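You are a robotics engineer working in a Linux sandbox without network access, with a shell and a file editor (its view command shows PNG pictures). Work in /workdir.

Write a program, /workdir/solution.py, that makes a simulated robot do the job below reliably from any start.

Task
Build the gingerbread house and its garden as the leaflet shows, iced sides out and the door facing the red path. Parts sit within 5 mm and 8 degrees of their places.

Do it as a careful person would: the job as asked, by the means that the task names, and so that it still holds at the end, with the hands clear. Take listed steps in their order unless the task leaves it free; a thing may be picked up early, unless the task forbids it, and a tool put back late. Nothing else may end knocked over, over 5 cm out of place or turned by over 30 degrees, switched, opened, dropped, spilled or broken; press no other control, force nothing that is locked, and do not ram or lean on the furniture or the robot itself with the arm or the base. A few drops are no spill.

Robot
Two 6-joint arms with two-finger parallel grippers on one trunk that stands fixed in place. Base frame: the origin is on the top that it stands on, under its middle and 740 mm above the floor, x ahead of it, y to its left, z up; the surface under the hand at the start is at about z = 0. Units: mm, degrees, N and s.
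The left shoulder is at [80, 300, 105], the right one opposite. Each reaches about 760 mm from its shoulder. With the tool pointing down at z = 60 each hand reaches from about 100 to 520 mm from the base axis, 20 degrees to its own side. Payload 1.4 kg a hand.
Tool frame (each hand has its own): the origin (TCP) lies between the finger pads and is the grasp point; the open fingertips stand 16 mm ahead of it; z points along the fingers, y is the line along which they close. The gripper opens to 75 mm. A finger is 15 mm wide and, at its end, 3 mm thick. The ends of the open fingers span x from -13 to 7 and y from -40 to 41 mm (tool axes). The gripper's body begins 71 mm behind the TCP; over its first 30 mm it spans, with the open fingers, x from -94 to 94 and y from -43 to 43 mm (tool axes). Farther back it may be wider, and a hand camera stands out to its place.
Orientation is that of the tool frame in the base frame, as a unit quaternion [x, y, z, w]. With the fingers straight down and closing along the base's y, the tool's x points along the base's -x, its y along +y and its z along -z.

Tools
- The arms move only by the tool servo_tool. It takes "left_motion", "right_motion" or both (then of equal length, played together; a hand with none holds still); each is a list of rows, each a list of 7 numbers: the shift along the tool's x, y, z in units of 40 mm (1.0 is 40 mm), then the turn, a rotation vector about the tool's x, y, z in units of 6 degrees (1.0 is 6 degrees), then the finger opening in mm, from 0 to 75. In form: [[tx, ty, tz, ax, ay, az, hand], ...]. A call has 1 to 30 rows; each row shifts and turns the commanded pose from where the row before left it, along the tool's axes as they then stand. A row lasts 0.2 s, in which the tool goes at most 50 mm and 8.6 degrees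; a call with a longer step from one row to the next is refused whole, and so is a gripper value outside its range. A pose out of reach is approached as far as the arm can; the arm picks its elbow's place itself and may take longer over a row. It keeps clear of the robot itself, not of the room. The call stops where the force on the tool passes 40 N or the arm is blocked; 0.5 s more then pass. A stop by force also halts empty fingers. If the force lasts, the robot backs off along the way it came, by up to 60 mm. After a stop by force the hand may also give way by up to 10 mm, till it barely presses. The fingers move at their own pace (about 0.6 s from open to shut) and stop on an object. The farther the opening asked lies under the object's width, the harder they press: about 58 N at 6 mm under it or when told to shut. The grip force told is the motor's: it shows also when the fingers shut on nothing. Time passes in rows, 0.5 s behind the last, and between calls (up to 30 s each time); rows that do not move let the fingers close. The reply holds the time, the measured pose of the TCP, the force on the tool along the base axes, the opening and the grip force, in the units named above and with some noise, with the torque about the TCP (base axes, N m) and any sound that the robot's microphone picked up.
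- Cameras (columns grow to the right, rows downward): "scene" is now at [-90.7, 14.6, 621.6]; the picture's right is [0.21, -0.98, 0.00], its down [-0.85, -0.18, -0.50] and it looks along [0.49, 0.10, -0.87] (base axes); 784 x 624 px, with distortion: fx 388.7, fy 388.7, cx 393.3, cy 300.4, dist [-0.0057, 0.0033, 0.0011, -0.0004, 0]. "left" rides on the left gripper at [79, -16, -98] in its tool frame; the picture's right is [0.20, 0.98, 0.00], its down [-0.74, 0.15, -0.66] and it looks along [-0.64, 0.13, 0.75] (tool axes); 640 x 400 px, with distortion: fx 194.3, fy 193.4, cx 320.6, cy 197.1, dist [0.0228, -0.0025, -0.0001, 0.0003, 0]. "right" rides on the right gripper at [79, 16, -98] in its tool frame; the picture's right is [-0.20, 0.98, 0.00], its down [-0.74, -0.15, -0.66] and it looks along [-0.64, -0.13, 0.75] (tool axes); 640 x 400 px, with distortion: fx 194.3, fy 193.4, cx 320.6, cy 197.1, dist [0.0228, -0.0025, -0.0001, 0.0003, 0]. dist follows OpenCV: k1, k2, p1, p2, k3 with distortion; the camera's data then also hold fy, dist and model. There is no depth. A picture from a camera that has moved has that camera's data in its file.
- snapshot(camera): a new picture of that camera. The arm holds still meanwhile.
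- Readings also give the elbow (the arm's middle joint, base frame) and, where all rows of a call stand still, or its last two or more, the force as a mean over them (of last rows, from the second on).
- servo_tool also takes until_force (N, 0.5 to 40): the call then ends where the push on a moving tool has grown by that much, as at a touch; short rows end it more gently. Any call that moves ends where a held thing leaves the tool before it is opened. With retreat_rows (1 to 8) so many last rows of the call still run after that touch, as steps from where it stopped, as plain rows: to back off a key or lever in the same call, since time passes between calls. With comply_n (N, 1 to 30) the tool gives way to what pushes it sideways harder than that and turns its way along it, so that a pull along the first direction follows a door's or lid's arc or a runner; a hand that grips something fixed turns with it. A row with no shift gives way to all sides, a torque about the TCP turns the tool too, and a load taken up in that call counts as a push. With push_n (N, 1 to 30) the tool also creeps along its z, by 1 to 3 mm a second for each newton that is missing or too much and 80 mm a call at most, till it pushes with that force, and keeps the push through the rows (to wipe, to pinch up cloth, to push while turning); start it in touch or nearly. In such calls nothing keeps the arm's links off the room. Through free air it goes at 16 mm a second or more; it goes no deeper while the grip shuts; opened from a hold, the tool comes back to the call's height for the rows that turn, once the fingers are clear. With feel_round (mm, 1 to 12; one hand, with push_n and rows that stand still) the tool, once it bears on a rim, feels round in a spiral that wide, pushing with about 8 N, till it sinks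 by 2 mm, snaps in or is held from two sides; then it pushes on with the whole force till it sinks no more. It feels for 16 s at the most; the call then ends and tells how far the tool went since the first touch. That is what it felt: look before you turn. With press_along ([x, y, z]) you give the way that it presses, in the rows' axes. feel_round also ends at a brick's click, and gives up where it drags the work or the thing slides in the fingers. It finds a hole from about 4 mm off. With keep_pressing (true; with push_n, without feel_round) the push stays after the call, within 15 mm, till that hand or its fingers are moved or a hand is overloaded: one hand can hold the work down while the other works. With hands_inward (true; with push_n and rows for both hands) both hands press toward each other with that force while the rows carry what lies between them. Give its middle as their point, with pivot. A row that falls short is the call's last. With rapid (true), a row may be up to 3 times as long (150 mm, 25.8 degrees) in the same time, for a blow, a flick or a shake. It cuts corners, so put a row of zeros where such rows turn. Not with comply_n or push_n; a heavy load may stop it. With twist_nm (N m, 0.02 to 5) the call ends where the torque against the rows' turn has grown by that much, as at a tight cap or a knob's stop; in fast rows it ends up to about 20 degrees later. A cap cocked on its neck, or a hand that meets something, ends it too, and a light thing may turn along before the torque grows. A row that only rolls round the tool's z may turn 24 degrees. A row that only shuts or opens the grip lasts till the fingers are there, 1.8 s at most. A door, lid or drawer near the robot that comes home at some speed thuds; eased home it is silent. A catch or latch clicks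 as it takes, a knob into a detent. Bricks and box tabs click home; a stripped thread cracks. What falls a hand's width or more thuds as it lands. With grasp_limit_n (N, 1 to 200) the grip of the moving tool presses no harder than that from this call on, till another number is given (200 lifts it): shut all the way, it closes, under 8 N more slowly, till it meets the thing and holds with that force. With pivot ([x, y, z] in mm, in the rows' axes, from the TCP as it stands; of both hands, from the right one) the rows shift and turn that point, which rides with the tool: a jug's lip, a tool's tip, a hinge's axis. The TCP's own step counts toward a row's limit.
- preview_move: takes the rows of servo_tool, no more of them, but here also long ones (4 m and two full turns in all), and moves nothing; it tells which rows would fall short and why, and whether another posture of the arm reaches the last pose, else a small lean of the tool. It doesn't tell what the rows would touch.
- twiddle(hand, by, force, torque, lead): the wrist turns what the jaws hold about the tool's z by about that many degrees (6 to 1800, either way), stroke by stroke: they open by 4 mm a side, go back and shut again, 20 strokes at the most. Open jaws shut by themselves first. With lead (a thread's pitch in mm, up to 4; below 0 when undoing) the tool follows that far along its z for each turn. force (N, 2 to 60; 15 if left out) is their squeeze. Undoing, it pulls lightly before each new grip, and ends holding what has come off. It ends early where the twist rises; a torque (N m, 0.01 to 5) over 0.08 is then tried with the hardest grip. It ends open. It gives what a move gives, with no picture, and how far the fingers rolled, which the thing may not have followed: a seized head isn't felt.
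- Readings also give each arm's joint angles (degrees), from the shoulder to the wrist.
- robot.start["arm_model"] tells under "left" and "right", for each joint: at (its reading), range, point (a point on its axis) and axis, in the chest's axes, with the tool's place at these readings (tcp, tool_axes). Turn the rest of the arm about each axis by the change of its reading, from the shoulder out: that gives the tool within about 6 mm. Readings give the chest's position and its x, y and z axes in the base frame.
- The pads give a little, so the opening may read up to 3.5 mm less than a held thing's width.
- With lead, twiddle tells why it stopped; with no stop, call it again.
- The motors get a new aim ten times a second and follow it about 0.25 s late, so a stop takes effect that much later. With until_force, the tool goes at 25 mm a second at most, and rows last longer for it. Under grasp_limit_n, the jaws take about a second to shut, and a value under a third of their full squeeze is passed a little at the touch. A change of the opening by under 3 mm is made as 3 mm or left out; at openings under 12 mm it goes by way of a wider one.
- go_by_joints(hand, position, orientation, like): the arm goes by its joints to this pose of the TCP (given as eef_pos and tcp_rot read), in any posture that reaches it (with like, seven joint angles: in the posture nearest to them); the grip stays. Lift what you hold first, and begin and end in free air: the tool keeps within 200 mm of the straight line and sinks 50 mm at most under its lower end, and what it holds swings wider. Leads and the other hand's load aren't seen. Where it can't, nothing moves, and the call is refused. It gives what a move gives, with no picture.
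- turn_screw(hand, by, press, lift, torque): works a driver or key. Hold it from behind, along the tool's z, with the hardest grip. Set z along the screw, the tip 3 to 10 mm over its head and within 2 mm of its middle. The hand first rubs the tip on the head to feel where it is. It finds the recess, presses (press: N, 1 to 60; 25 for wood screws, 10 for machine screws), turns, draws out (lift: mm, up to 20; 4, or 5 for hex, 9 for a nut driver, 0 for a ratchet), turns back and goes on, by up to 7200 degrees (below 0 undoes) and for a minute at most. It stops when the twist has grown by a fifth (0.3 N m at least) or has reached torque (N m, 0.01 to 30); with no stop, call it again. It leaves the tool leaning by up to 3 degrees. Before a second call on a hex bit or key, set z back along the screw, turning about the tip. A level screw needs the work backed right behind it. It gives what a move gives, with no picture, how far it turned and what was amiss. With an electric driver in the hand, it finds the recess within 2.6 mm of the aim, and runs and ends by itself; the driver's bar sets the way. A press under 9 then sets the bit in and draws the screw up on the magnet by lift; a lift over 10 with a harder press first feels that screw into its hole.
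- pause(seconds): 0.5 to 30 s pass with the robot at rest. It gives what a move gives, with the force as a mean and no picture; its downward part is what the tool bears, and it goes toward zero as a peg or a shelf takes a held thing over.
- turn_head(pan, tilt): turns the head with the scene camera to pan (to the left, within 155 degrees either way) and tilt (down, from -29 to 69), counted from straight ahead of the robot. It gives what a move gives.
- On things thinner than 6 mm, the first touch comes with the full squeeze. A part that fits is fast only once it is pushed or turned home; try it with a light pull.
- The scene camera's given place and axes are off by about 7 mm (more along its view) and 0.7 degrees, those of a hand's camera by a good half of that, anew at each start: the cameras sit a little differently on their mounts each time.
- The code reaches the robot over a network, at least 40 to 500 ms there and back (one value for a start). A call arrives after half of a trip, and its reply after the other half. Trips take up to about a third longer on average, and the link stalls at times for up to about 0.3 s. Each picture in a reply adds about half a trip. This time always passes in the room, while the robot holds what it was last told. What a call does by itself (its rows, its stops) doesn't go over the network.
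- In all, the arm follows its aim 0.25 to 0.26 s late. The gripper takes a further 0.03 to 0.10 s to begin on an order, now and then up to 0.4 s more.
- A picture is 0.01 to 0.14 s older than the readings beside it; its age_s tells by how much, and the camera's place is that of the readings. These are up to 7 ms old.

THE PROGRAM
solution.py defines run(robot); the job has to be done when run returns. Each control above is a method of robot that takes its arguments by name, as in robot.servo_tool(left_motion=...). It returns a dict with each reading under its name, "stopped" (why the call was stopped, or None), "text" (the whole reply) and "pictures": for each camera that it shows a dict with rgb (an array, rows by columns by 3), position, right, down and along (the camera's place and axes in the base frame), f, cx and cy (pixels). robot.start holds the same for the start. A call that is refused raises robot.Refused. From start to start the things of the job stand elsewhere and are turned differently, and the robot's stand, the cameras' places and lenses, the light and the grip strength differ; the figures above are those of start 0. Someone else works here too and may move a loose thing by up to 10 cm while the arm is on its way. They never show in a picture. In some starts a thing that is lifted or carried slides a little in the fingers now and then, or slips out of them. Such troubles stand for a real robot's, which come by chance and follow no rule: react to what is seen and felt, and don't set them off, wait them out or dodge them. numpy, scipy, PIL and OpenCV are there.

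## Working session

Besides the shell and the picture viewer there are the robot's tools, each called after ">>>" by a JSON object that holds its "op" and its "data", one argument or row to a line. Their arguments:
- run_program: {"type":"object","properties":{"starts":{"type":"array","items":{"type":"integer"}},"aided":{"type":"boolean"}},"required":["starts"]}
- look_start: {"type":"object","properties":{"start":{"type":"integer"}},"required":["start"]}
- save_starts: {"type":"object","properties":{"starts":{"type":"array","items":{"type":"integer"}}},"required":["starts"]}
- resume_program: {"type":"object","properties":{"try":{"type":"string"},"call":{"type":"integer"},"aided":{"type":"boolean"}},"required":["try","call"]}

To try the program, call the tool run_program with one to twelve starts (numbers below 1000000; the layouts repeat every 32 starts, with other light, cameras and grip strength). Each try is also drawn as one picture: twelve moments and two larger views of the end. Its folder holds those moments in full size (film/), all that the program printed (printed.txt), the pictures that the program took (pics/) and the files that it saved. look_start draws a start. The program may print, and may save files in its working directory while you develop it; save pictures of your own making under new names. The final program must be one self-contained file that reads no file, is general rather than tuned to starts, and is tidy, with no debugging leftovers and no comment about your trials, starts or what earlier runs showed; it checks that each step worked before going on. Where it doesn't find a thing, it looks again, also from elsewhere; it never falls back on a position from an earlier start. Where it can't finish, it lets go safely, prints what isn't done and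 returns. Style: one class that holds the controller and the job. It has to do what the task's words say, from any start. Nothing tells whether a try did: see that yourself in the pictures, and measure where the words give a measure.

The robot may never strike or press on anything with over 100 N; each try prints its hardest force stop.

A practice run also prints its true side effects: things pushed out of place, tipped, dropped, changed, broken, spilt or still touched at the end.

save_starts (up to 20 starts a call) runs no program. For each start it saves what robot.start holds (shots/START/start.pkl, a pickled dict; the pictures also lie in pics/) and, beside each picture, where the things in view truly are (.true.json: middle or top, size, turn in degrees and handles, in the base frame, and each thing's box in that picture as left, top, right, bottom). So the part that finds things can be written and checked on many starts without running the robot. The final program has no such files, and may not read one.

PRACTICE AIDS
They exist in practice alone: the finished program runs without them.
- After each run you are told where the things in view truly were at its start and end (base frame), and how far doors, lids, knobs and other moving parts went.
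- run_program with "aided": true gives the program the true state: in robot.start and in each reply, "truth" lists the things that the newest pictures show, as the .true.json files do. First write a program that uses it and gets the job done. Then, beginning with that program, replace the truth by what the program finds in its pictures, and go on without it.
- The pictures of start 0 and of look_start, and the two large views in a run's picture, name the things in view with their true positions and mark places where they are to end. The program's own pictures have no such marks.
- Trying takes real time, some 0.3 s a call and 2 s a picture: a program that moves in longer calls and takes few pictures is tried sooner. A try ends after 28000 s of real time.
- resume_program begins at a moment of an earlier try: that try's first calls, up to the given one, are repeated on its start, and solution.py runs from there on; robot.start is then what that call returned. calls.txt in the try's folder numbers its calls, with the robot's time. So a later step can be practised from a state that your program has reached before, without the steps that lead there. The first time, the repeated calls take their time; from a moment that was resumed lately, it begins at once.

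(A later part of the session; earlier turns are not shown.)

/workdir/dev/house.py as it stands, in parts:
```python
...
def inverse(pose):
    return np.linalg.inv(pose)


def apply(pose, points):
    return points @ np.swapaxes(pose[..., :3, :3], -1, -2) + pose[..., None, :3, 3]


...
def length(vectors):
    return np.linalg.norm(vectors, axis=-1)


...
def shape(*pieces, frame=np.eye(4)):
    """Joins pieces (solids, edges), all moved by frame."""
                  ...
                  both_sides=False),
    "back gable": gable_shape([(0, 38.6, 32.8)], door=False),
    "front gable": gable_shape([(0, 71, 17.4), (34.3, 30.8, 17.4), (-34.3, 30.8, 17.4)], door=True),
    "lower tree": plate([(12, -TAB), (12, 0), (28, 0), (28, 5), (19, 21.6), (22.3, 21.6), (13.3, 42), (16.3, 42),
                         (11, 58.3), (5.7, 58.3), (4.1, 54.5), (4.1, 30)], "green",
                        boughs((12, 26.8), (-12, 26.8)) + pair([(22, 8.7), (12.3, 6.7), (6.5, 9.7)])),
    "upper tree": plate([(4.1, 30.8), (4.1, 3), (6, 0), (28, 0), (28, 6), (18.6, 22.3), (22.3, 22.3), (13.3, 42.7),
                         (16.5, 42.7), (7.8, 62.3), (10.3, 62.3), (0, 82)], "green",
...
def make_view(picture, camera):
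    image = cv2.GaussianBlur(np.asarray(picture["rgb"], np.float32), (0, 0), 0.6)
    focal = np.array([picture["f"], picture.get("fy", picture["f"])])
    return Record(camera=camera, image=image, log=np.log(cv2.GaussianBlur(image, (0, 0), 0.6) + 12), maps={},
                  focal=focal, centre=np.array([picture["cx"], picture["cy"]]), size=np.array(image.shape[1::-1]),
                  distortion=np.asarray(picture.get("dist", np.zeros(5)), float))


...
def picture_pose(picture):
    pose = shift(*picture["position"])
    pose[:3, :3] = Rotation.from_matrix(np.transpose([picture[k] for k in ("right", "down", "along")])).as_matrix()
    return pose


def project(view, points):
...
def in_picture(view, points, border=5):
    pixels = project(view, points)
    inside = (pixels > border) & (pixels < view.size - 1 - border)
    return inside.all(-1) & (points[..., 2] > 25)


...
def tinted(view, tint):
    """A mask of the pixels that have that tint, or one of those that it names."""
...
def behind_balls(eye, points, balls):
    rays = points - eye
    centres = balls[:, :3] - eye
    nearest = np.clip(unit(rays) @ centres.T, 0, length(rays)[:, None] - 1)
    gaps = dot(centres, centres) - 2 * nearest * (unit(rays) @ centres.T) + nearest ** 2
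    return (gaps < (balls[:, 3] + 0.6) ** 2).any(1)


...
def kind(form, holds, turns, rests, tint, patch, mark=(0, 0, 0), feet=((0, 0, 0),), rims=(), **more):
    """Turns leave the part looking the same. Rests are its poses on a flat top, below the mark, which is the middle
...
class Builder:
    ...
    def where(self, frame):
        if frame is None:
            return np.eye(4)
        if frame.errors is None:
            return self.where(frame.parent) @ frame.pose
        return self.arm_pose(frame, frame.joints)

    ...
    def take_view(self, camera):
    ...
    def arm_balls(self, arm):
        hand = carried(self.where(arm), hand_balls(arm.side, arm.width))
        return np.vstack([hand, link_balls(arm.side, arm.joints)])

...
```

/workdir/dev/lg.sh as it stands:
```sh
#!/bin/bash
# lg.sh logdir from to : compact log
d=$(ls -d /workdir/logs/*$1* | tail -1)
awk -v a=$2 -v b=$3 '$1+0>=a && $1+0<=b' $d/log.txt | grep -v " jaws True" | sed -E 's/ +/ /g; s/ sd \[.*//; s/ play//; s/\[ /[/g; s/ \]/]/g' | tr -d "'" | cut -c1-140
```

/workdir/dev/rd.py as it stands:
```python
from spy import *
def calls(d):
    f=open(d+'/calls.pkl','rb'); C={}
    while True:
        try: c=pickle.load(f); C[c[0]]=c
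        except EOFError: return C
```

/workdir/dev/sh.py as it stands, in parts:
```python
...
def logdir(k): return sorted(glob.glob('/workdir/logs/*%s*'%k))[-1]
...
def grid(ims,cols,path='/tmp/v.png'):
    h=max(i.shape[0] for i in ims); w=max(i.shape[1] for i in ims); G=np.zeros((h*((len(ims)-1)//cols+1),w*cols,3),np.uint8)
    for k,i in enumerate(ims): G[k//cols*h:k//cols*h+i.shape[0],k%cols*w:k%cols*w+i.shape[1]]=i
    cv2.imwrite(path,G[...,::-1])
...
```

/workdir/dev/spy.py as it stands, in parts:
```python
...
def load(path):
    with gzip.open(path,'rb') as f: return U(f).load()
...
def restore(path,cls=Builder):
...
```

```bash
cd /workdir/dev; cat sh.py trk.py; sed -n '/^def prism/,/^SHAPES/p' ../src/2_shapes.py | tail -n +22
```

```text
# sh.py logid calls... : pictures with the model overlaid (after-fit state if available)
from rd import *
import glob
from lib import sheet
def logdir(k): return sorted(glob.glob('/workdir/logs/*%s*'%k))[-1]
def viewat(d,n,after=False):
    b=restore('%s/s%04d.gz'%(d,n)); pic=load('%s/p%04d.gz'%(d,n))
    class R:
        def snapshot(s,camera): return {'pictures':{camera:pic}}
    b.robot=R(); name=calls(d)[n][2]['camera']; v=b.take_view(b.scene if name=='scene' else b.arms[name].camera)
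    return b,v,pic
def overlay(b,v,pic,things,s=2,crop=None,pts=True):
    im=cv2.resize(np.asarray(pic['rgb'],np.uint8),None,fx=s,fy=s,interpolation=cv2.INTER_CUBIC)
    for t in things if pts else ():
        pose=inverse(b.where(v.camera))@b.where(t); e=b.edges_in_sight(v,t)(pose)
        for p in project(v,apply(pose,e['point'])):
            x,y=np.round((p+.5)*s-.5).astype(int); im[max(y-1,0):y+1,max(x-1,0):x+1]=(0,255,0) if t is not b.board else (0,160,255)
    if crop: x0,y0,x1,y1=crop; im=im[int(y0*s):int(y1*s),int(x0*s):int(x1*s)]
    return im if v.camera is b.scene else im[::-1,::-1]
def grid(ims,cols,path='/tmp/v.png'):
    h=max(i.shape[0] for i in ims); w=max(i.shape[1] for i in ims); G=np.zeros((h*((len(ims)-1)//cols+1),w*cols,3),np.uint8)
    for k,i in enumerate(ims): G[k//cols*h:k//cols*h+i.shape[0],k%cols*w:k%cols*w+i.shape[1]]=i
    cv2.imwrite(path,G[...,::-1])
if __name__=='__main__':
    d=logdir(sys.argv[1]); ims=[]; opt={a.split('=')[0]:eval(a.split('=')[1]) for a in sys.argv[2:] if '=' in a}
    for n in [int(a) for a in sys.argv[2:] if '=' not in a]:
        b,v,pic=viewat(d,n)
        if opt.get('fit',1):
            for t in [b.board]+[a.held for a in b.arms.values() if a.held]: b.observe(v,t)
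        im=np.ascontiguousarray(overlay(b,v,pic,b.known(),opt.get('s',2),opt.get('crop',(200,80,440,260)),opt.get('pts',1))); cv2.putText(im,str(n),(4,16),0,.55,(255,255,0),2); ims.append(im)
    grid(ims,opt.get('cols',2))
# trk.py log name [from to]: true pose of things of that name whenever it changes
from sh import *
d=logdir(sys.argv[1]); C=calls(d); nm=sys.argv[2]; lo,hi=(int(x) for x in (sys.argv[3:5] or (0,99999)))
last=None
for n in sorted(C):
    if not lo<=n<=hi: continue
    T=[t for t in (C[n][3].get('truth') or []) if nm in t['name']]
    if not T: continue
    s=' | '.join('%s t%s y%s'%(t['centre'],t.get('tilt'),t.get('yaw')) for t in T)
    if s!=last: print(n,C[n][1][:5] if isinstance(C[n][1],str) else C[n][0],s)
    last=s


def lathe(profile, colour):
    """A profile of (radius, z), given from the bottom up, turned about z."""
    profile = np.asarray(profile, float)
    points, along, out = trace(profile, 2.0, closed=False)
    normals = np.cross(unit(np.diff(np.c_[profile, np.zeros(len(profile))], axis=0)), UP)
    rims = np.c_[profile, np.zeros(len(profile))][1:-1]
    kinds = np.where(dot(normals[:-1], normals[1:]) < 0.8, FOLD, ROUND)
    side = edge_samples(points, along, out @ spin("y", 7.5)[:3, :3], out @ spin("y", -7.5)[:3, :3], ROUND, colour, 2.0)
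    rings = edge_samples(rims, UP, normals[:-1], normals[1:], kinds, colour, rims[:, 0] * 15 * DEGREE)
    edges = [moved_edges(spin("z", angle) @ UPRIGHT, np.concatenate([side, rings])) for angle in range(0, 360, 15)]
    corner, field = distance_field(mirrored(profile))
    return [Record(frame=np.eye(4), corner=corner, field=field, span=None)], np.concatenate(edges)


def icing(lines, z):
    """White lines on the face at z, which looks away from z = 0."""
    traces = [trace(line, 2.5, closed=False) for line in lines]
    face = UP * np.sign(z)
    return [], np.concatenate([edge_samples(p + UP * z, t, face, face, LINE, "white", 2.5, n) for p, t, n in traces])


def shape(*pieces, frame=np.eye(4)):
    """Joins pieces (solids, edges), all moved by frame."""
    solids = [Record(**{**vars(solid), "frame": solid.frame @ inverse(frame)}) for piece in pieces for solid in piece[0]]
    edges = moved_edges(frame, np.concatenate([piece[1] for piece in pieces]))
    body = edges["point"][edges["kind"] != LINE]
    hull = body[np.sort(np.unique(np.round(body / 6), axis=0, return_index=True)[1])]
    return Record(solids=solids, edges=edges, hull=hull, low=body.min(0), high=body.max(0))


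def surface_distance(form, points):
    """Signed distance of points, given in the shape's frame, from its surface."""
    nearest = np.full(points.shape[:-1], np.inf)
    for solid in form.solids:
        local = apply(solid.frame, points)
        flat = local[..., :2] if solid.span else np.stack([length(local[..., :2]), local[..., 2]], -1)
        cells = (flat - solid.corner) / CELL
        inner = np.clip(cells, 0, np.array(solid.field.shape[::-1]) - 1)
        index = (inner + 0.5).astype(int)
        distance = solid.field[index[..., 1], index[..., 0]] + length(cells - inner) * CELL
        if solid.span:
            beyond = np.maximum(solid.span[0] - local[..., 2], local[..., 2] - solid.span[1])
            distance = np.where((distance > 0) & (beyond > 0), np.hypot(distance, beyond), np.maximum(distance, beyond))
        nearest = np.minimum(nearest, distance)
    return nearest


def blocks_sight(form, eye, points, depth):
    """Which points the shape hides from the eye (all in its frame); the sight line has to run that deep in it."""
    rays = eye - points
    reach = length(rays)
    rays = rays / reach[:, None] + 1e-9
    ends = (np.stack([form.low - 1, form.high + 1])[:, None] - points) / rays
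    enter, leave = np.maximum(ends.min(0).max(1), 1.8), np.minimum(ends.max(0).min(1), reach)
    crossing = np.flatnonzero(enter < leave)
    hidden = np.zeros(len(points), bool)
    if len(crossing):
        ranges = np.linspace(enter[crossing], leave[crossing], 14)
        hidden[crossing] = surface_distance(form, points[crossing] + ranges[..., None] * rays[crossing]).min(0) < -depth
    return hidden


def window(x, z, size):
    h = size / 2
    return [[(x + k, z - h), (x + k, z + h)] for k in (-h, 0, h)] + [[(x - h, z + k), (x + h, z + k)] for k in (-h, 0, h)]


def plate(half, colour, lines=(), both_sides=True):
    """A biscuit standing in the x-z plane with its shoulders at z = 0; its iced side looks along -y."""
    iced = [icing(lines, z) for z in ((3.3, -3.3) if both_sides else (3.3,)) if len(lines)]
    return shape(prism(mirrored(half), -3, 3, colour), *iced, frame=UPRIGHT)


def jaw_shape(opening):
    """The edges of both fingers' front halves, in the tool frame."""
    z, rear, inner, outer = FINGER[:5].T
    front = np.full(5, FINGER_FRONT)
    corners = [np.c_[x, y + opening / 2, z] for x, y in ((rear, inner), (front, inner), (front, outer), (rear, outer))]
    edges = []
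    for k in range(4):
        ring = [corner[k:k + 2] for corner in corners]
        normals = [unit(np.cross(b[0] - a[0], a[0] - a[1])) for a, b in zip(ring, ring[1:] + ring[:1])]
        for j in range(3):
            points = np.linspace(*ring[j], 11)[1:-1]
            edges.append(edge_samples(points, unit(points[1] - points[0]), normals[j - 1], normals[j], OUTLINE, "black", 2))
    tip = np.linspace(corners[1][0], corners[2][0], 5)[1:-1]
    edges = np.concatenate(edges + [edge_samples(tip, (0, 1, 0), UP, (1, 0, 0), FOLD, "black", 2)])
    return shape(([], edges), ([], moved_edges(np.diag([1.0, -1, 1, 1]), edges)))


TAB, PEG = 11.0, 11.0
BOARD_TOP, TRAY_TOP = 18.0, 16.0
RIDGE, PEG_FROM_RIDGE = 115.0, 47.0
GABLE_X, WALL_X, WALL_Y, FRONT_X = (88.9, -30.0), 29.45, 51.7, -88.9
TREE_X, TREE_Y, FENCE_Y = -50.7, 106.5, 52.4
LOLLIPOP_HOLES = {"orange": (76.5, 108.0), "red": (21.7, 108.1)}
GUMDROP_HOLES = {"green": (84.0, -110.1), "purple": (44.1, -110.1), "yellow": (4.2, -110.1)}
BALL, LOLLIPOP_TIP, GUMDROP_HALF = 12.5, 55.5, 14.5


def board_shape():
    slots = [box(x, 0, 7.6, 72) for x in GABLE_X] + [box(FRONT_X, 0, 7.6, 22)]
    for s in (1, -1):
        slots += [box(WALL_X, s * WALL_Y, 62, 7.6), box(TREE_X, s * TREE_Y, 7.6, 26), box(FRONT_X, s * FENCE_Y, 7.6, 36)]
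    slots += [arc(x, y, 3.6, 0, 330, 12) for x, y in LOLLIPOP_HOLES.values()]
    slots += [arc(x, y, 9.5) for x, y in GUMDROP_HOLES.values()]
    solids, edges = prism(box(0, 0, 211, 275, 15), -BOARD_TOP, 0, "white", slots, bevel=1.0, step=2.5)
    rim = np.maximum(np.abs(edges["point"][:, 0]) - 100, np.abs(edges["point"][:, 1]) - 130) > 0
    edges["kind"][rim], edges["step"][rim] = OUTLINE, 0.8
    stripes = [trace(box(x, 0, 9, 18), 3) for x in (-46, -60, -74)]
    path = np.concatenate([edge_samples(p, t, UP, UP, MARK, "red", 3, n) for p, t, n in stripes])
    return shape((solids, edges), ([], path))


def gable_shape(windows, door):
    peg = [(8.3, 0), (8.3, 7), (6, PEG), (-6, PEG), (-8.3, 7), (-8.3, 0)]
    peg = [(0.7071 * (PEG_FROM_RIDGE + a + b), RIDGE - 0.7071 * (PEG_FROM_RIDGE + a - b)) for a, b in peg]
    half = [(35, -TAB), (35, 0), (55, 0), (55, RIDGE - 55), *peg, (0, RIDGE)]
    eaves = [(x - 9.3 * k, z + 9.3 * k) for k in range(5) for x, z in ((46.3, 59.0), (41.6, 59.8))] + [(0, 105)]
    lines = [line for spot in windows for line in window(*spot)] + [mirrored(eaves)]
    if door:
        lines.append([(15.5, 3), *arc(0, 28.3, 15.5, 0, 180, 7), (-15.5, 3)])
    return plate(half, "ginger", lines, both_sides=False)


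def roof_shape():
    """Lies in the x-y plane with its long side along y, and its knob's foot at the origin."""
    y = np.linspace(-72, 72, 61)
    waves = [np.c_[s * (x + 2.9 * np.cos(y * 2 * np.pi / 19.3)), y] for x in (18.8, 36) for s in (1, -1)]
    return shape(prism(box(0, 0, 94, 158, 5), -6, 0, "ginger", [box(0, s * 59.5, 18, 9) for s in (1, -1)], step=3),
                 lathe([(0, -1), (11, -1), (11, 17.5), (10.2, 18.6), (0, 18.6)], "pink"), icing(waves, 0.3))


def lollipop_shape(colour):
    """Stands along z, with the middle of its ball at the origin."""
    return shape(lathe(arc(0, 0, BALL, -90, 90, 13).clip([0, -99]), colour), lathe([(3.1, -LOLLIPOP_TIP), (3.1, -BALL)], "grey"))


def gumdrop_shape(colour):
    return shape(lathe([(0, -14.5), (8, -14.5), (9, -13.5), (9, 5.2), (8.5, 9.3), (7, 12.6), (4.7, 14.1), (0, 14.5)], colour))


def pair(line):
    return [line, np.multiply(line, (-1, 1))]


def boughs(*spots):
    return [[(x - 4.5, z + 1.3), (x, z - 1.3), (x + 4.5, z + 1.3)] for x, z in spots]


SHAPES = {
```

```bash
cd /workdir/dev; ./lg.sh 15542 128 150; ./lg.sh 15542 318 348 | grep -v "^ *[0-9]* travel\|settle"; python trk.py 15542 "front gable" 120 140; python sh.py 15542 129 319 crop="(0,0,784,624)" s=1 fit=0 pts=1
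```

```text
 128 grip put_down left 1 at [411.2 252.6 243.] lag [-0.2 1.6 1.3] F [-2. 1.1 -3.4] w 40.3 f0 
128 t211 TROUBLE the front gable slipped out of the left hand
 131 travel park left 15 at [235.7 553.3 245.4] lag [3.5 1. -0.3] F [2. 2.8 2.5] w 31.4 f0 
 135 found front gable scene [219.4 297.1 19.8]
137 t222 MOVE front gable [219.4 297.1 19.8]
 139 travel reaches left 15 at [235.5 293.6 89.5] lag [3.7 -1.2 2.4] F [2.1 0.8 2.2] w 31.4 f0 
 140 found front gable left [232. 295.7 -2.8]
 142 travel reaches left 6 at [248.8 273.4 91.5] lag [3. -2.2 3.4] F [-0.5 0.6 3.5] w 31.4 f0 
 143 see left front gable True [n149 q0.41 e-5 b1,-0, n140 q0.52 e13 b1,0] d [-3.4 4.9 -2.4 1.5 -3.5 -2.1]
 145 travel reaches left 16 at [265.9 310.1 88.4] lag [4.5 0.2 3.6] F [1. -1.2 3.2] w 31.4 f0 
 146 see left front gable True [n118 q0.51 e6 b1,0, n100 q0.68 e26 b-0,-0] d [2.4 -4.6 -5.1 -3.7 3. 7.4]
146 t235 HANDOVER
146 t235 rim left 70 [0. 15.2 -12.8] spare 16.0
 149 settle travel left 38 at [238.6 234.6 60.2] lag [4.6 -0.5 1.2] F [-0.8 1.1 -0.2] w 74.9 f0 
 150 see left front gable False [n109 q0.17 e-27 b1,0, n141 q0.39 e-4 b-0,-0] d [-0. 0. 0. -0. 0. -0.]
 318 grip put_down right 1 at [305.7 -128.1 82.6] lag [5.4 -0.7 0.6] F [2.2 0.9 0.4] w 40.3 f0 
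318 t514 TROUBLE the fence slipped out of the right hand
 339 found fence right [344.9 -95.8 24.9]
341 t551 MOVE fence [344.9 -95.8 24.9]
347 t559 TROUBLE the fence is not where it was seen
120 servo [426.0, 266.0, 68.0] t0 y-2.0
125 servo [422.0, 267.0, 95.0] t1 y-2.0
127 servo [421.0, 252.0, 198.0] t2 y-8.0
128 servo [416.0, 226.0, 72.0] t28 y-10.0
```

View /tmp/v.png

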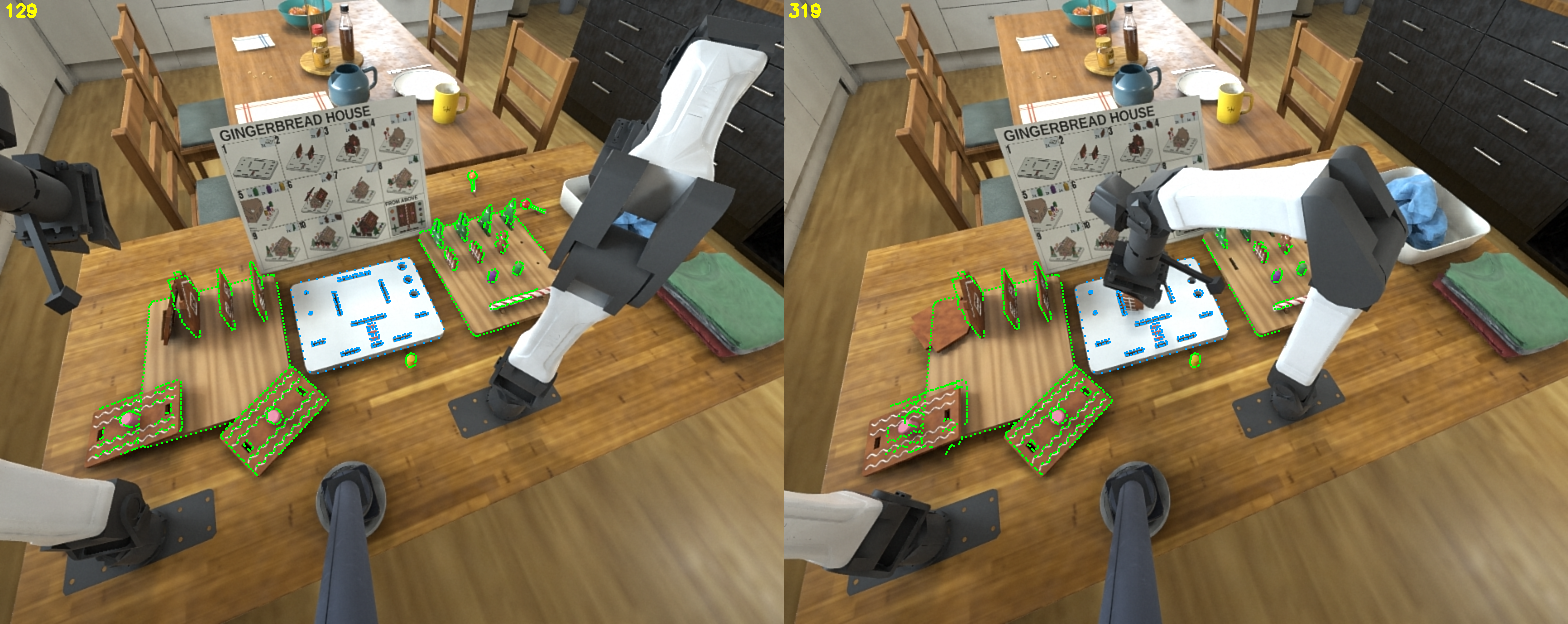

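```bash
cd /workdir/dev; ./lg.sh 15545 283 332; python trk.py 15545 "man" 283 332
```

```text
 283 see right man True [n163 q0.64 e35 b-0,0, n160 q0.65 e36 b-1,0] d [-1.2 0.5 1.1 0.1 -0.3 0.3]
283 t460 HANDOVER
283 t460 rim right 40 [0. -15.9 34.6] spare 16.0
 286 settle travel right 32 at [363.5 -206.8 49.9] lag [0.3 -1.6 -2.8] F [-1.3 -1.2 -0.2] w 56.2 f0 
 287 see right man True [n124 q0.75 e43 b-0,0, n125 q0.76 e45 b-0,0] d [-1.1 -0.4 -1.8 -0.2 0.3 0.1]
 288 settle glide right 10 at [364.7 -205.4 40.1] lag [0.8 0.6 2.3] F [-1.8 -0.8 -1.1] w 56.2 f0 
 289 see right man True [n124 q0.75 e43 b0,0, n124 q0.75 e43 b-0,0] d [0.2 -0.1 0. -0.1 -0. -0.]
 290 settle glide right 9 at [363.8 -205.3 40.2] lag [0. 0.5 2.5] F [-1.5 -2.1 -0.5] w 56.2 f0 
 291 grip pick right 1 at [363.9 -205.8 40.4] lag [0. 0.1 2.7] F [0.1 0.7 0.2] w 36.8 f13 
 292 settle glide right 13 at [363.3 -205.5 58.4] lag [-0.6 0.6 0.7] F [0.3 -0.1 0.] w 36.8 f13 
 293 see right man True [n120 q0.81 e48 b-1,0,1, n123 q0.81 e51 b-1,-0,0] d [0.1 0.1 0.9 0.1 -0.2 -0.6]
 295 settle travel right 24 at [222.6 -22.2 230.2] lag [0.3 0.4 0.9] F [0.6 -0.8 0.] w 36.8 f14 
 296 see right man True [n120 q0.77 e44 b-1,0,0, n119 q0.78 e45 b-1,-0,0] d [0. -0. 0.1 -0. 0. 0.1]
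296 t487 plan man left cost 14.0 spare 16 0.3s
 299 settle travel left 39 at [214.8 15. 266.9] lag [-0.6 0.7 -1.8] F [2.2 0.7 0.2] w 56.4 f0 
 300 see left man True [n134 q0.68 e36 b-1,0,0, n135 q0.67 e35 b-0,0,0] d [-1.1 -2.3 2.5 -0.1 -0.4 0.1]
 301 settle glide left 15 at [237.6 -1.7 231.] lag [-0.8 0.8 -1.2] F [-0.2 -0.9 -0.1] w 56.4 f0 
 302 see left man True [n126 q0.72 e40 b-0,0,0, n126 q0.73 e42 b-0,0,0] d [-0.1 -0.2 0.6 -0.1 -0.1 0.]
 303 settle glide left 9 at [238.8 -0.2 230.6] lag [0.1 1.7 -1.4] F [-1.6 0.1 -2.4] w 56.4 f0 
 304 grip pick left 1 at [239.5 -0.9 231.7] lag [0.8 1. -0.3] F [-0.7 0.1 -0.7] w 40.6 f13 
 305 grip pick right 1 at [221. -20.7 229.9] lag [0.3 0.4 0.2] F [-0.1 -0.2 -0.9] w 52.5 f0 
 306 settle glide right 14 at [189. -31.9 239.8] lag [1.4 9. -0.1] F [5.6 4.6 -2.1] w 52.6 f0 
 307 settle glide left 14 at [207.6 -5.1 243.5] lag [-20.3 -11.5 -4.3] F [-5.1 -9.1 -2.8] w 60.4 f19 
 308 see left man False [n126 q0.25 e-19 b-1,-0,-1, n126 q0.22 e-23 b0,-0,-0] d [0. 0. 0. -0. -0. -0.]
 310 travel park right 42 at [282.1 -374.7 305.8] lag [-6. -9.1 6.3] F [-0.9 0.9 -4.8] w 55.6 f0 
310 t526 TROUBLE the man slipped out of the left hand
 311 found man scene [374.5 -103. 21.5]
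311 t526 MOVE man [374.5 -103. 21.5]
 313 travel park left 29 at [217.7 552. 265.2] lag [-23.6 11.1 18.6] F [1.2 -0.5 -0.5] w 30.0 f0 
 315 travel reaches right 14 at [366.7 -91.6 91.5] lag [0.8 -15.5 7.5] F [0.3 -0.9 1.6] w 55.6 f0 
 316 found man right [378.7 -100.2 19.7]
 318 travel reaches right 12 at [383.4 -105.4 103.9] lag [-1.8 -13.6 3.2] F [-3.6 -3.7 -2.1] w 55.6 f0 
 319 see right man True [n119 q0.56 e13 b-1,-0, n117 q0.60 e19 b-1,-0] d [5.2 -0.1 -0.5 -0.3 -0.3 -0.4]
 321 travel reaches right 17 at [337. -79.1 86.7] lag [-1.2 -15.6 3.2] F [-4.4 -2.7 -1.7] w 55.6 f0 
 322 see right man True [n131 q0.68 e32 b-2,-0, n115 q0.70 e29 b-0,-0] d [-1. -0.3 0.4 -0. 0.1 0.]
322 t546 HANDOVER
322 t546 rim right 40 [-0. 15. 36.4] spare 16.0
 324 settle travel right 26 at [362.7 -115.3 56.1] lag [-0.1 -13.9 3.7] F [-0.3 -0.2 0.2] w 55.6 f0 
 325 see right man True [n126 q0.61 e23 b-1,-0, n95 q0.62 e18 b-1,-0] d [1.1 -0.5 0. -0. -0.1 0.]
 326 settle glide right 11 at [363.6 -109.3 39.1] lag [0.7 -7.2 2.8] F [-0.6 -0.4 0.1] w 55.6 f0 
 327 see right man False [n124 q0.23 e-20 b-0,0, n105 q0.36 e-5 b-0,-0] d [0. 0. -0. -0. 0. -0.]
 328 settle glide right 9 at [363.1 -109.4 39.2] lag [0.3 -7.5 2.6] F [-0.4 -0.2 -0.5] w 55.6 f0 
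 329 grip pick right 1 at [368.1 -91.6 44.3] lag [5.6 10.5 7.7] F [-0.9 1.2 -0.5] w 5.8 f18 
 330 grip pick right 1 at [365.7 -106.4 42.2] lag [3. -4.3 5.7] F [0.2 0.3 1.1] w 55.9 f0 
 331 settle glide right 11 at [361.6 -111.7 54.3] lag [-1.3 -9.7 1.5] F [-1.9 -0.5 -1.3] w 55.9 f0 
331 t566 TROUBLE the fingers missed the man
332 t566 MOVE man [377.9 -102.8 21.5]
283 snaps [368.0, -214.0, 22.0] t90 y25.0
292 servo [367.0, -214.0, 40.0] t90 y25.0
295 servo [239.0, -8.0, 221.0] t43 y-48.0
304 servo [239.0, -8.0, 221.0] t42 y-48.0
305 servo [377.0, -100.0, 22.0] t90 y-93.0
326 servo [377.0, -96.0, 27.0] t90 y-90.0
329 servo [377.0, -87.0, 33.0] t89 y-83.0
330 servo [378.0, -86.0, 24.0] t81 y-3.0
331 servo [378.0, -86.0, 24.0] t81 y-5.0
332 snaps [378.0, -86.0, 24.0] t81 y-4.0
```

```bash
cd /workdir/dev; ./lg.sh 15592 298 352 | grep -v "travel\|plan"; grep -a "" /dev/null; python - <<'E'
from sh import *
d=logdir('15592'); C=calls(d)
print([ (t['name'],t['centre'],t.get('tilt')) for n in (305,314,330) for t in C[n][3]['truth'] if 'gum' in t['name']])
E
python sh.py 15592 308 314 crop="(120,40,520,340)" s=1.6 fit=0 pts=1
```

```text
 298 grip put_down right 1 at [360.7 -136.4 142.4] lag [-0.3 -1.8 1.8] F [-3.4 -1.4 -1.1] w 39.9 f0 
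298 t638 TROUBLE the green gumdrop slipped out of the right hand
 303 found green gumdrop scene [450.2 -101.9 22.9]
305 t648 MOVE green gumdrop [450.2 -101.9 22.9]
 308 found green gumdrop right [449.4 -100.9 23.8]
 311 see right green gumdrop True [n49 q0.85 e20 b-0,-1, n47 q0.84 e19 b0,-0] d [-1.6 0.7 3.8 0.1 -0.2 -0.2]
 314 see right green gumdrop True [n50 q0.85 e22 b-0,0, n50 q0.87 e23 b-0,0] d [1.8 1.1 0.7 0.3 -0. -2.]
314 t665 TROUBLE no way to take the green gumdrop to its place
315 t665 MOVE green gumdrop [446.4 -102.9 25.5]
 318 see right green gumdrop True [n48 q0.85 e21 b-0,0, n49 q0.84 e22 b-0,-0] d [1. 0. 1. -0.1 -0. 0.7]
318 t687 TROUBLE no way to take the green gumdrop to its place
319 t687 MOVE green gumdrop [446.2 -103. 25.4]
 322 see right green gumdrop True [n48 q0.86 e21 b-0,-0, n48 q0.87 e21 b-0,-0] d [0.1 0.2 -0.4 -0.1 0.4 0.4]
322 t710 TROUBLE no way to take the green gumdrop to its place
323 t710 MOVE green gumdrop [446.3 -103. 25.4]
 326 see right green gumdrop True [n49 q0.91 e25 b-0,0, n49 q0.91 e25 b-0,0] d [0.7 -0.7 0.6 -0.2 0.2 -0.6]
326 t733 TROUBLE no way to take the green gumdrop to its place
327 t733 MOVE green gumdrop [446.2 -102.9 25.3]
 330 see right green gumdrop True [n42 q0.95 e23 b0,-1, n43 q0.97 e24 b0,-0] d [-0. -1.1 -0.3 -0.3 -0.2 0.9]
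 334 see right green gumdrop True [n43 q0.90 e21 b0,-0, n44 q0.94 e24 b-0,-0] d [-0.8 -0.6 0.9 -0.4 -0. -0.7]
 335 settle glide right 13 at [439.9 -103. 35.9] lag [1.8 2. -2.] F [-2.1 -0.3 -0.3] w 33.9 f0 
 336 see right green gumdrop True [n49 q0.79 e18 b-0,-0, n49 q0.91 e25 b0,-0] d [-0.2 -1.6 0.1 -3.4 1.5 -0.]
 337 settle glide right 11 at [439.1 -103.2 36.8] lag [1. 2.6 -1.8] F [0. 1.1 0.8] w 33.9 f0 
 338 grip pick right 1 at [438.3 -100.3 38.4] lag [0.2 5.5 -0.2] F [0. 2.3 1.6] w 22.0 f15 
 339 grip pick right 1 at [438.7 -102. 38.4] lag [0.6 3.8 -0.2] F [0.3 0.4 1.5] w 33.6 f0 
 340 settle glide right 12 at [440. -105.5 57.8] lag [1.2 0.6 -5.1] F [1.1 1.3 0.5] w 33.6 f0 
340 t800 TROUBLE the fingers missed the green gumdrop
341 t800 MOVE green gumdrop [445.7 -104.3 25.7]
 344 found green gumdrop right [443.5 -102.6 27.6]
 347 see right green gumdrop True [n38 q0.92 e19 b-1,-0, n39 q0.93 e20 b-1,-0] d [-2.4 1.1 -3.4 -1.2 -2.2 2.]
 350 see right green gumdrop True [n51 q0.82 e21 b-1,0, n51 q0.83 e22 b-1,-0] d [-0.2 -0.8 -1. 0. -0.8 -0.7]
[]
```

```bash
cd /workdir/dev; cat > cases.py <<'E'
from sh import *
CASES=[('15557','lower tree',126,999,(438,89,10)),('15557','upper tree',165,999,(303,-35,20)),('15542','front gable',130,999,(433,262,21)),('15542','fence',318,999,(314,-66,22)),
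('15565','wall',227,999,(461,353,51)),('15545','man',273,284,(368,-214,22)),('15577','fence',201,999,(341,-396,14)),('15521','wall',158,999,(492,337,36)),('15521','fence',285,999,(318,-17,20)),
('15533','wall',137,999,(467,414,18)),('15533','lower tree',213,999,(402,88,53)),('15581','man',102,999,(347,-393,35)),('15581','back gable',322,999,(516,-250,51))]
def views(case,most=99):
    k,name,lo,hi,c=case; d=logdir(k); C=calls(d); c=np.array(c,float); out=[]
    for n in sorted(C):
        if lo<n<=hi and C[n][1]=='snapshot':
            b=restore('%s/s%04d.gz'%(d,n)); pic=load('%s/p%04d.gz'%(d,n)); b.robot=Record(snapshot=lambda camera:{'pictures':{camera:pic}})
            cam=C[n][2]['camera']; loc=apply(inverse(picture_pose(pic)),c[None]); v=make_view(pic,None)
            if not in_picture(v,loc,20)[0]: continue
            v=b.take_view(b.scene if cam=='scene' else b.arms[cam].camera)
            arms=np.vstack([b.arm_balls(a) for a in b.arms.values()]); eye=b.where(v.camera)[:3,3]; arms=arms[length(arms[:,:3]-eye)>arms[:,3]+45]
            if behind_balls(eye,c[None],arms)[0]: continue
            P=[p for p in b.parts if p.name==name and p.parent is None]
            if not P: continue
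            yield n,b,v,pic,P[0]
            most-=1
            if not most: return
if __name__=='__main__':
    ims=[]
    for case in CASES:
        for n,b,v,pic,p in views(case,1):
            loc=apply(inverse(b.where(v.camera)),np.array([case[4]],float)); x,y=project(v,loc)[0]; r=max(20,.75*length(p.shape.high-p.shape.low)*v.focal[0]/loc[0,2])
            M=np.array([[r/75,0,x-r],[0,r/75,y-r]]); f=lambda a:cv2.warpAffine(a,M,(150,150),flags=cv2.INTER_LINEAR|cv2.WARP_INVERSE_MAP)
            a=f(np.asarray(pic['rgb'],np.uint8)); m=f(np.dstack([tinted(v,p.kind.tint)*255]*3)); cv2.putText(a,'%s %d'%(case[0][2:],n),(2,12),0,.45,(255,255,0),1)
            ims.append(np.hstack([a,m]))
    grid(ims,4)
E
python cases.py
```

```text
(no output)
```

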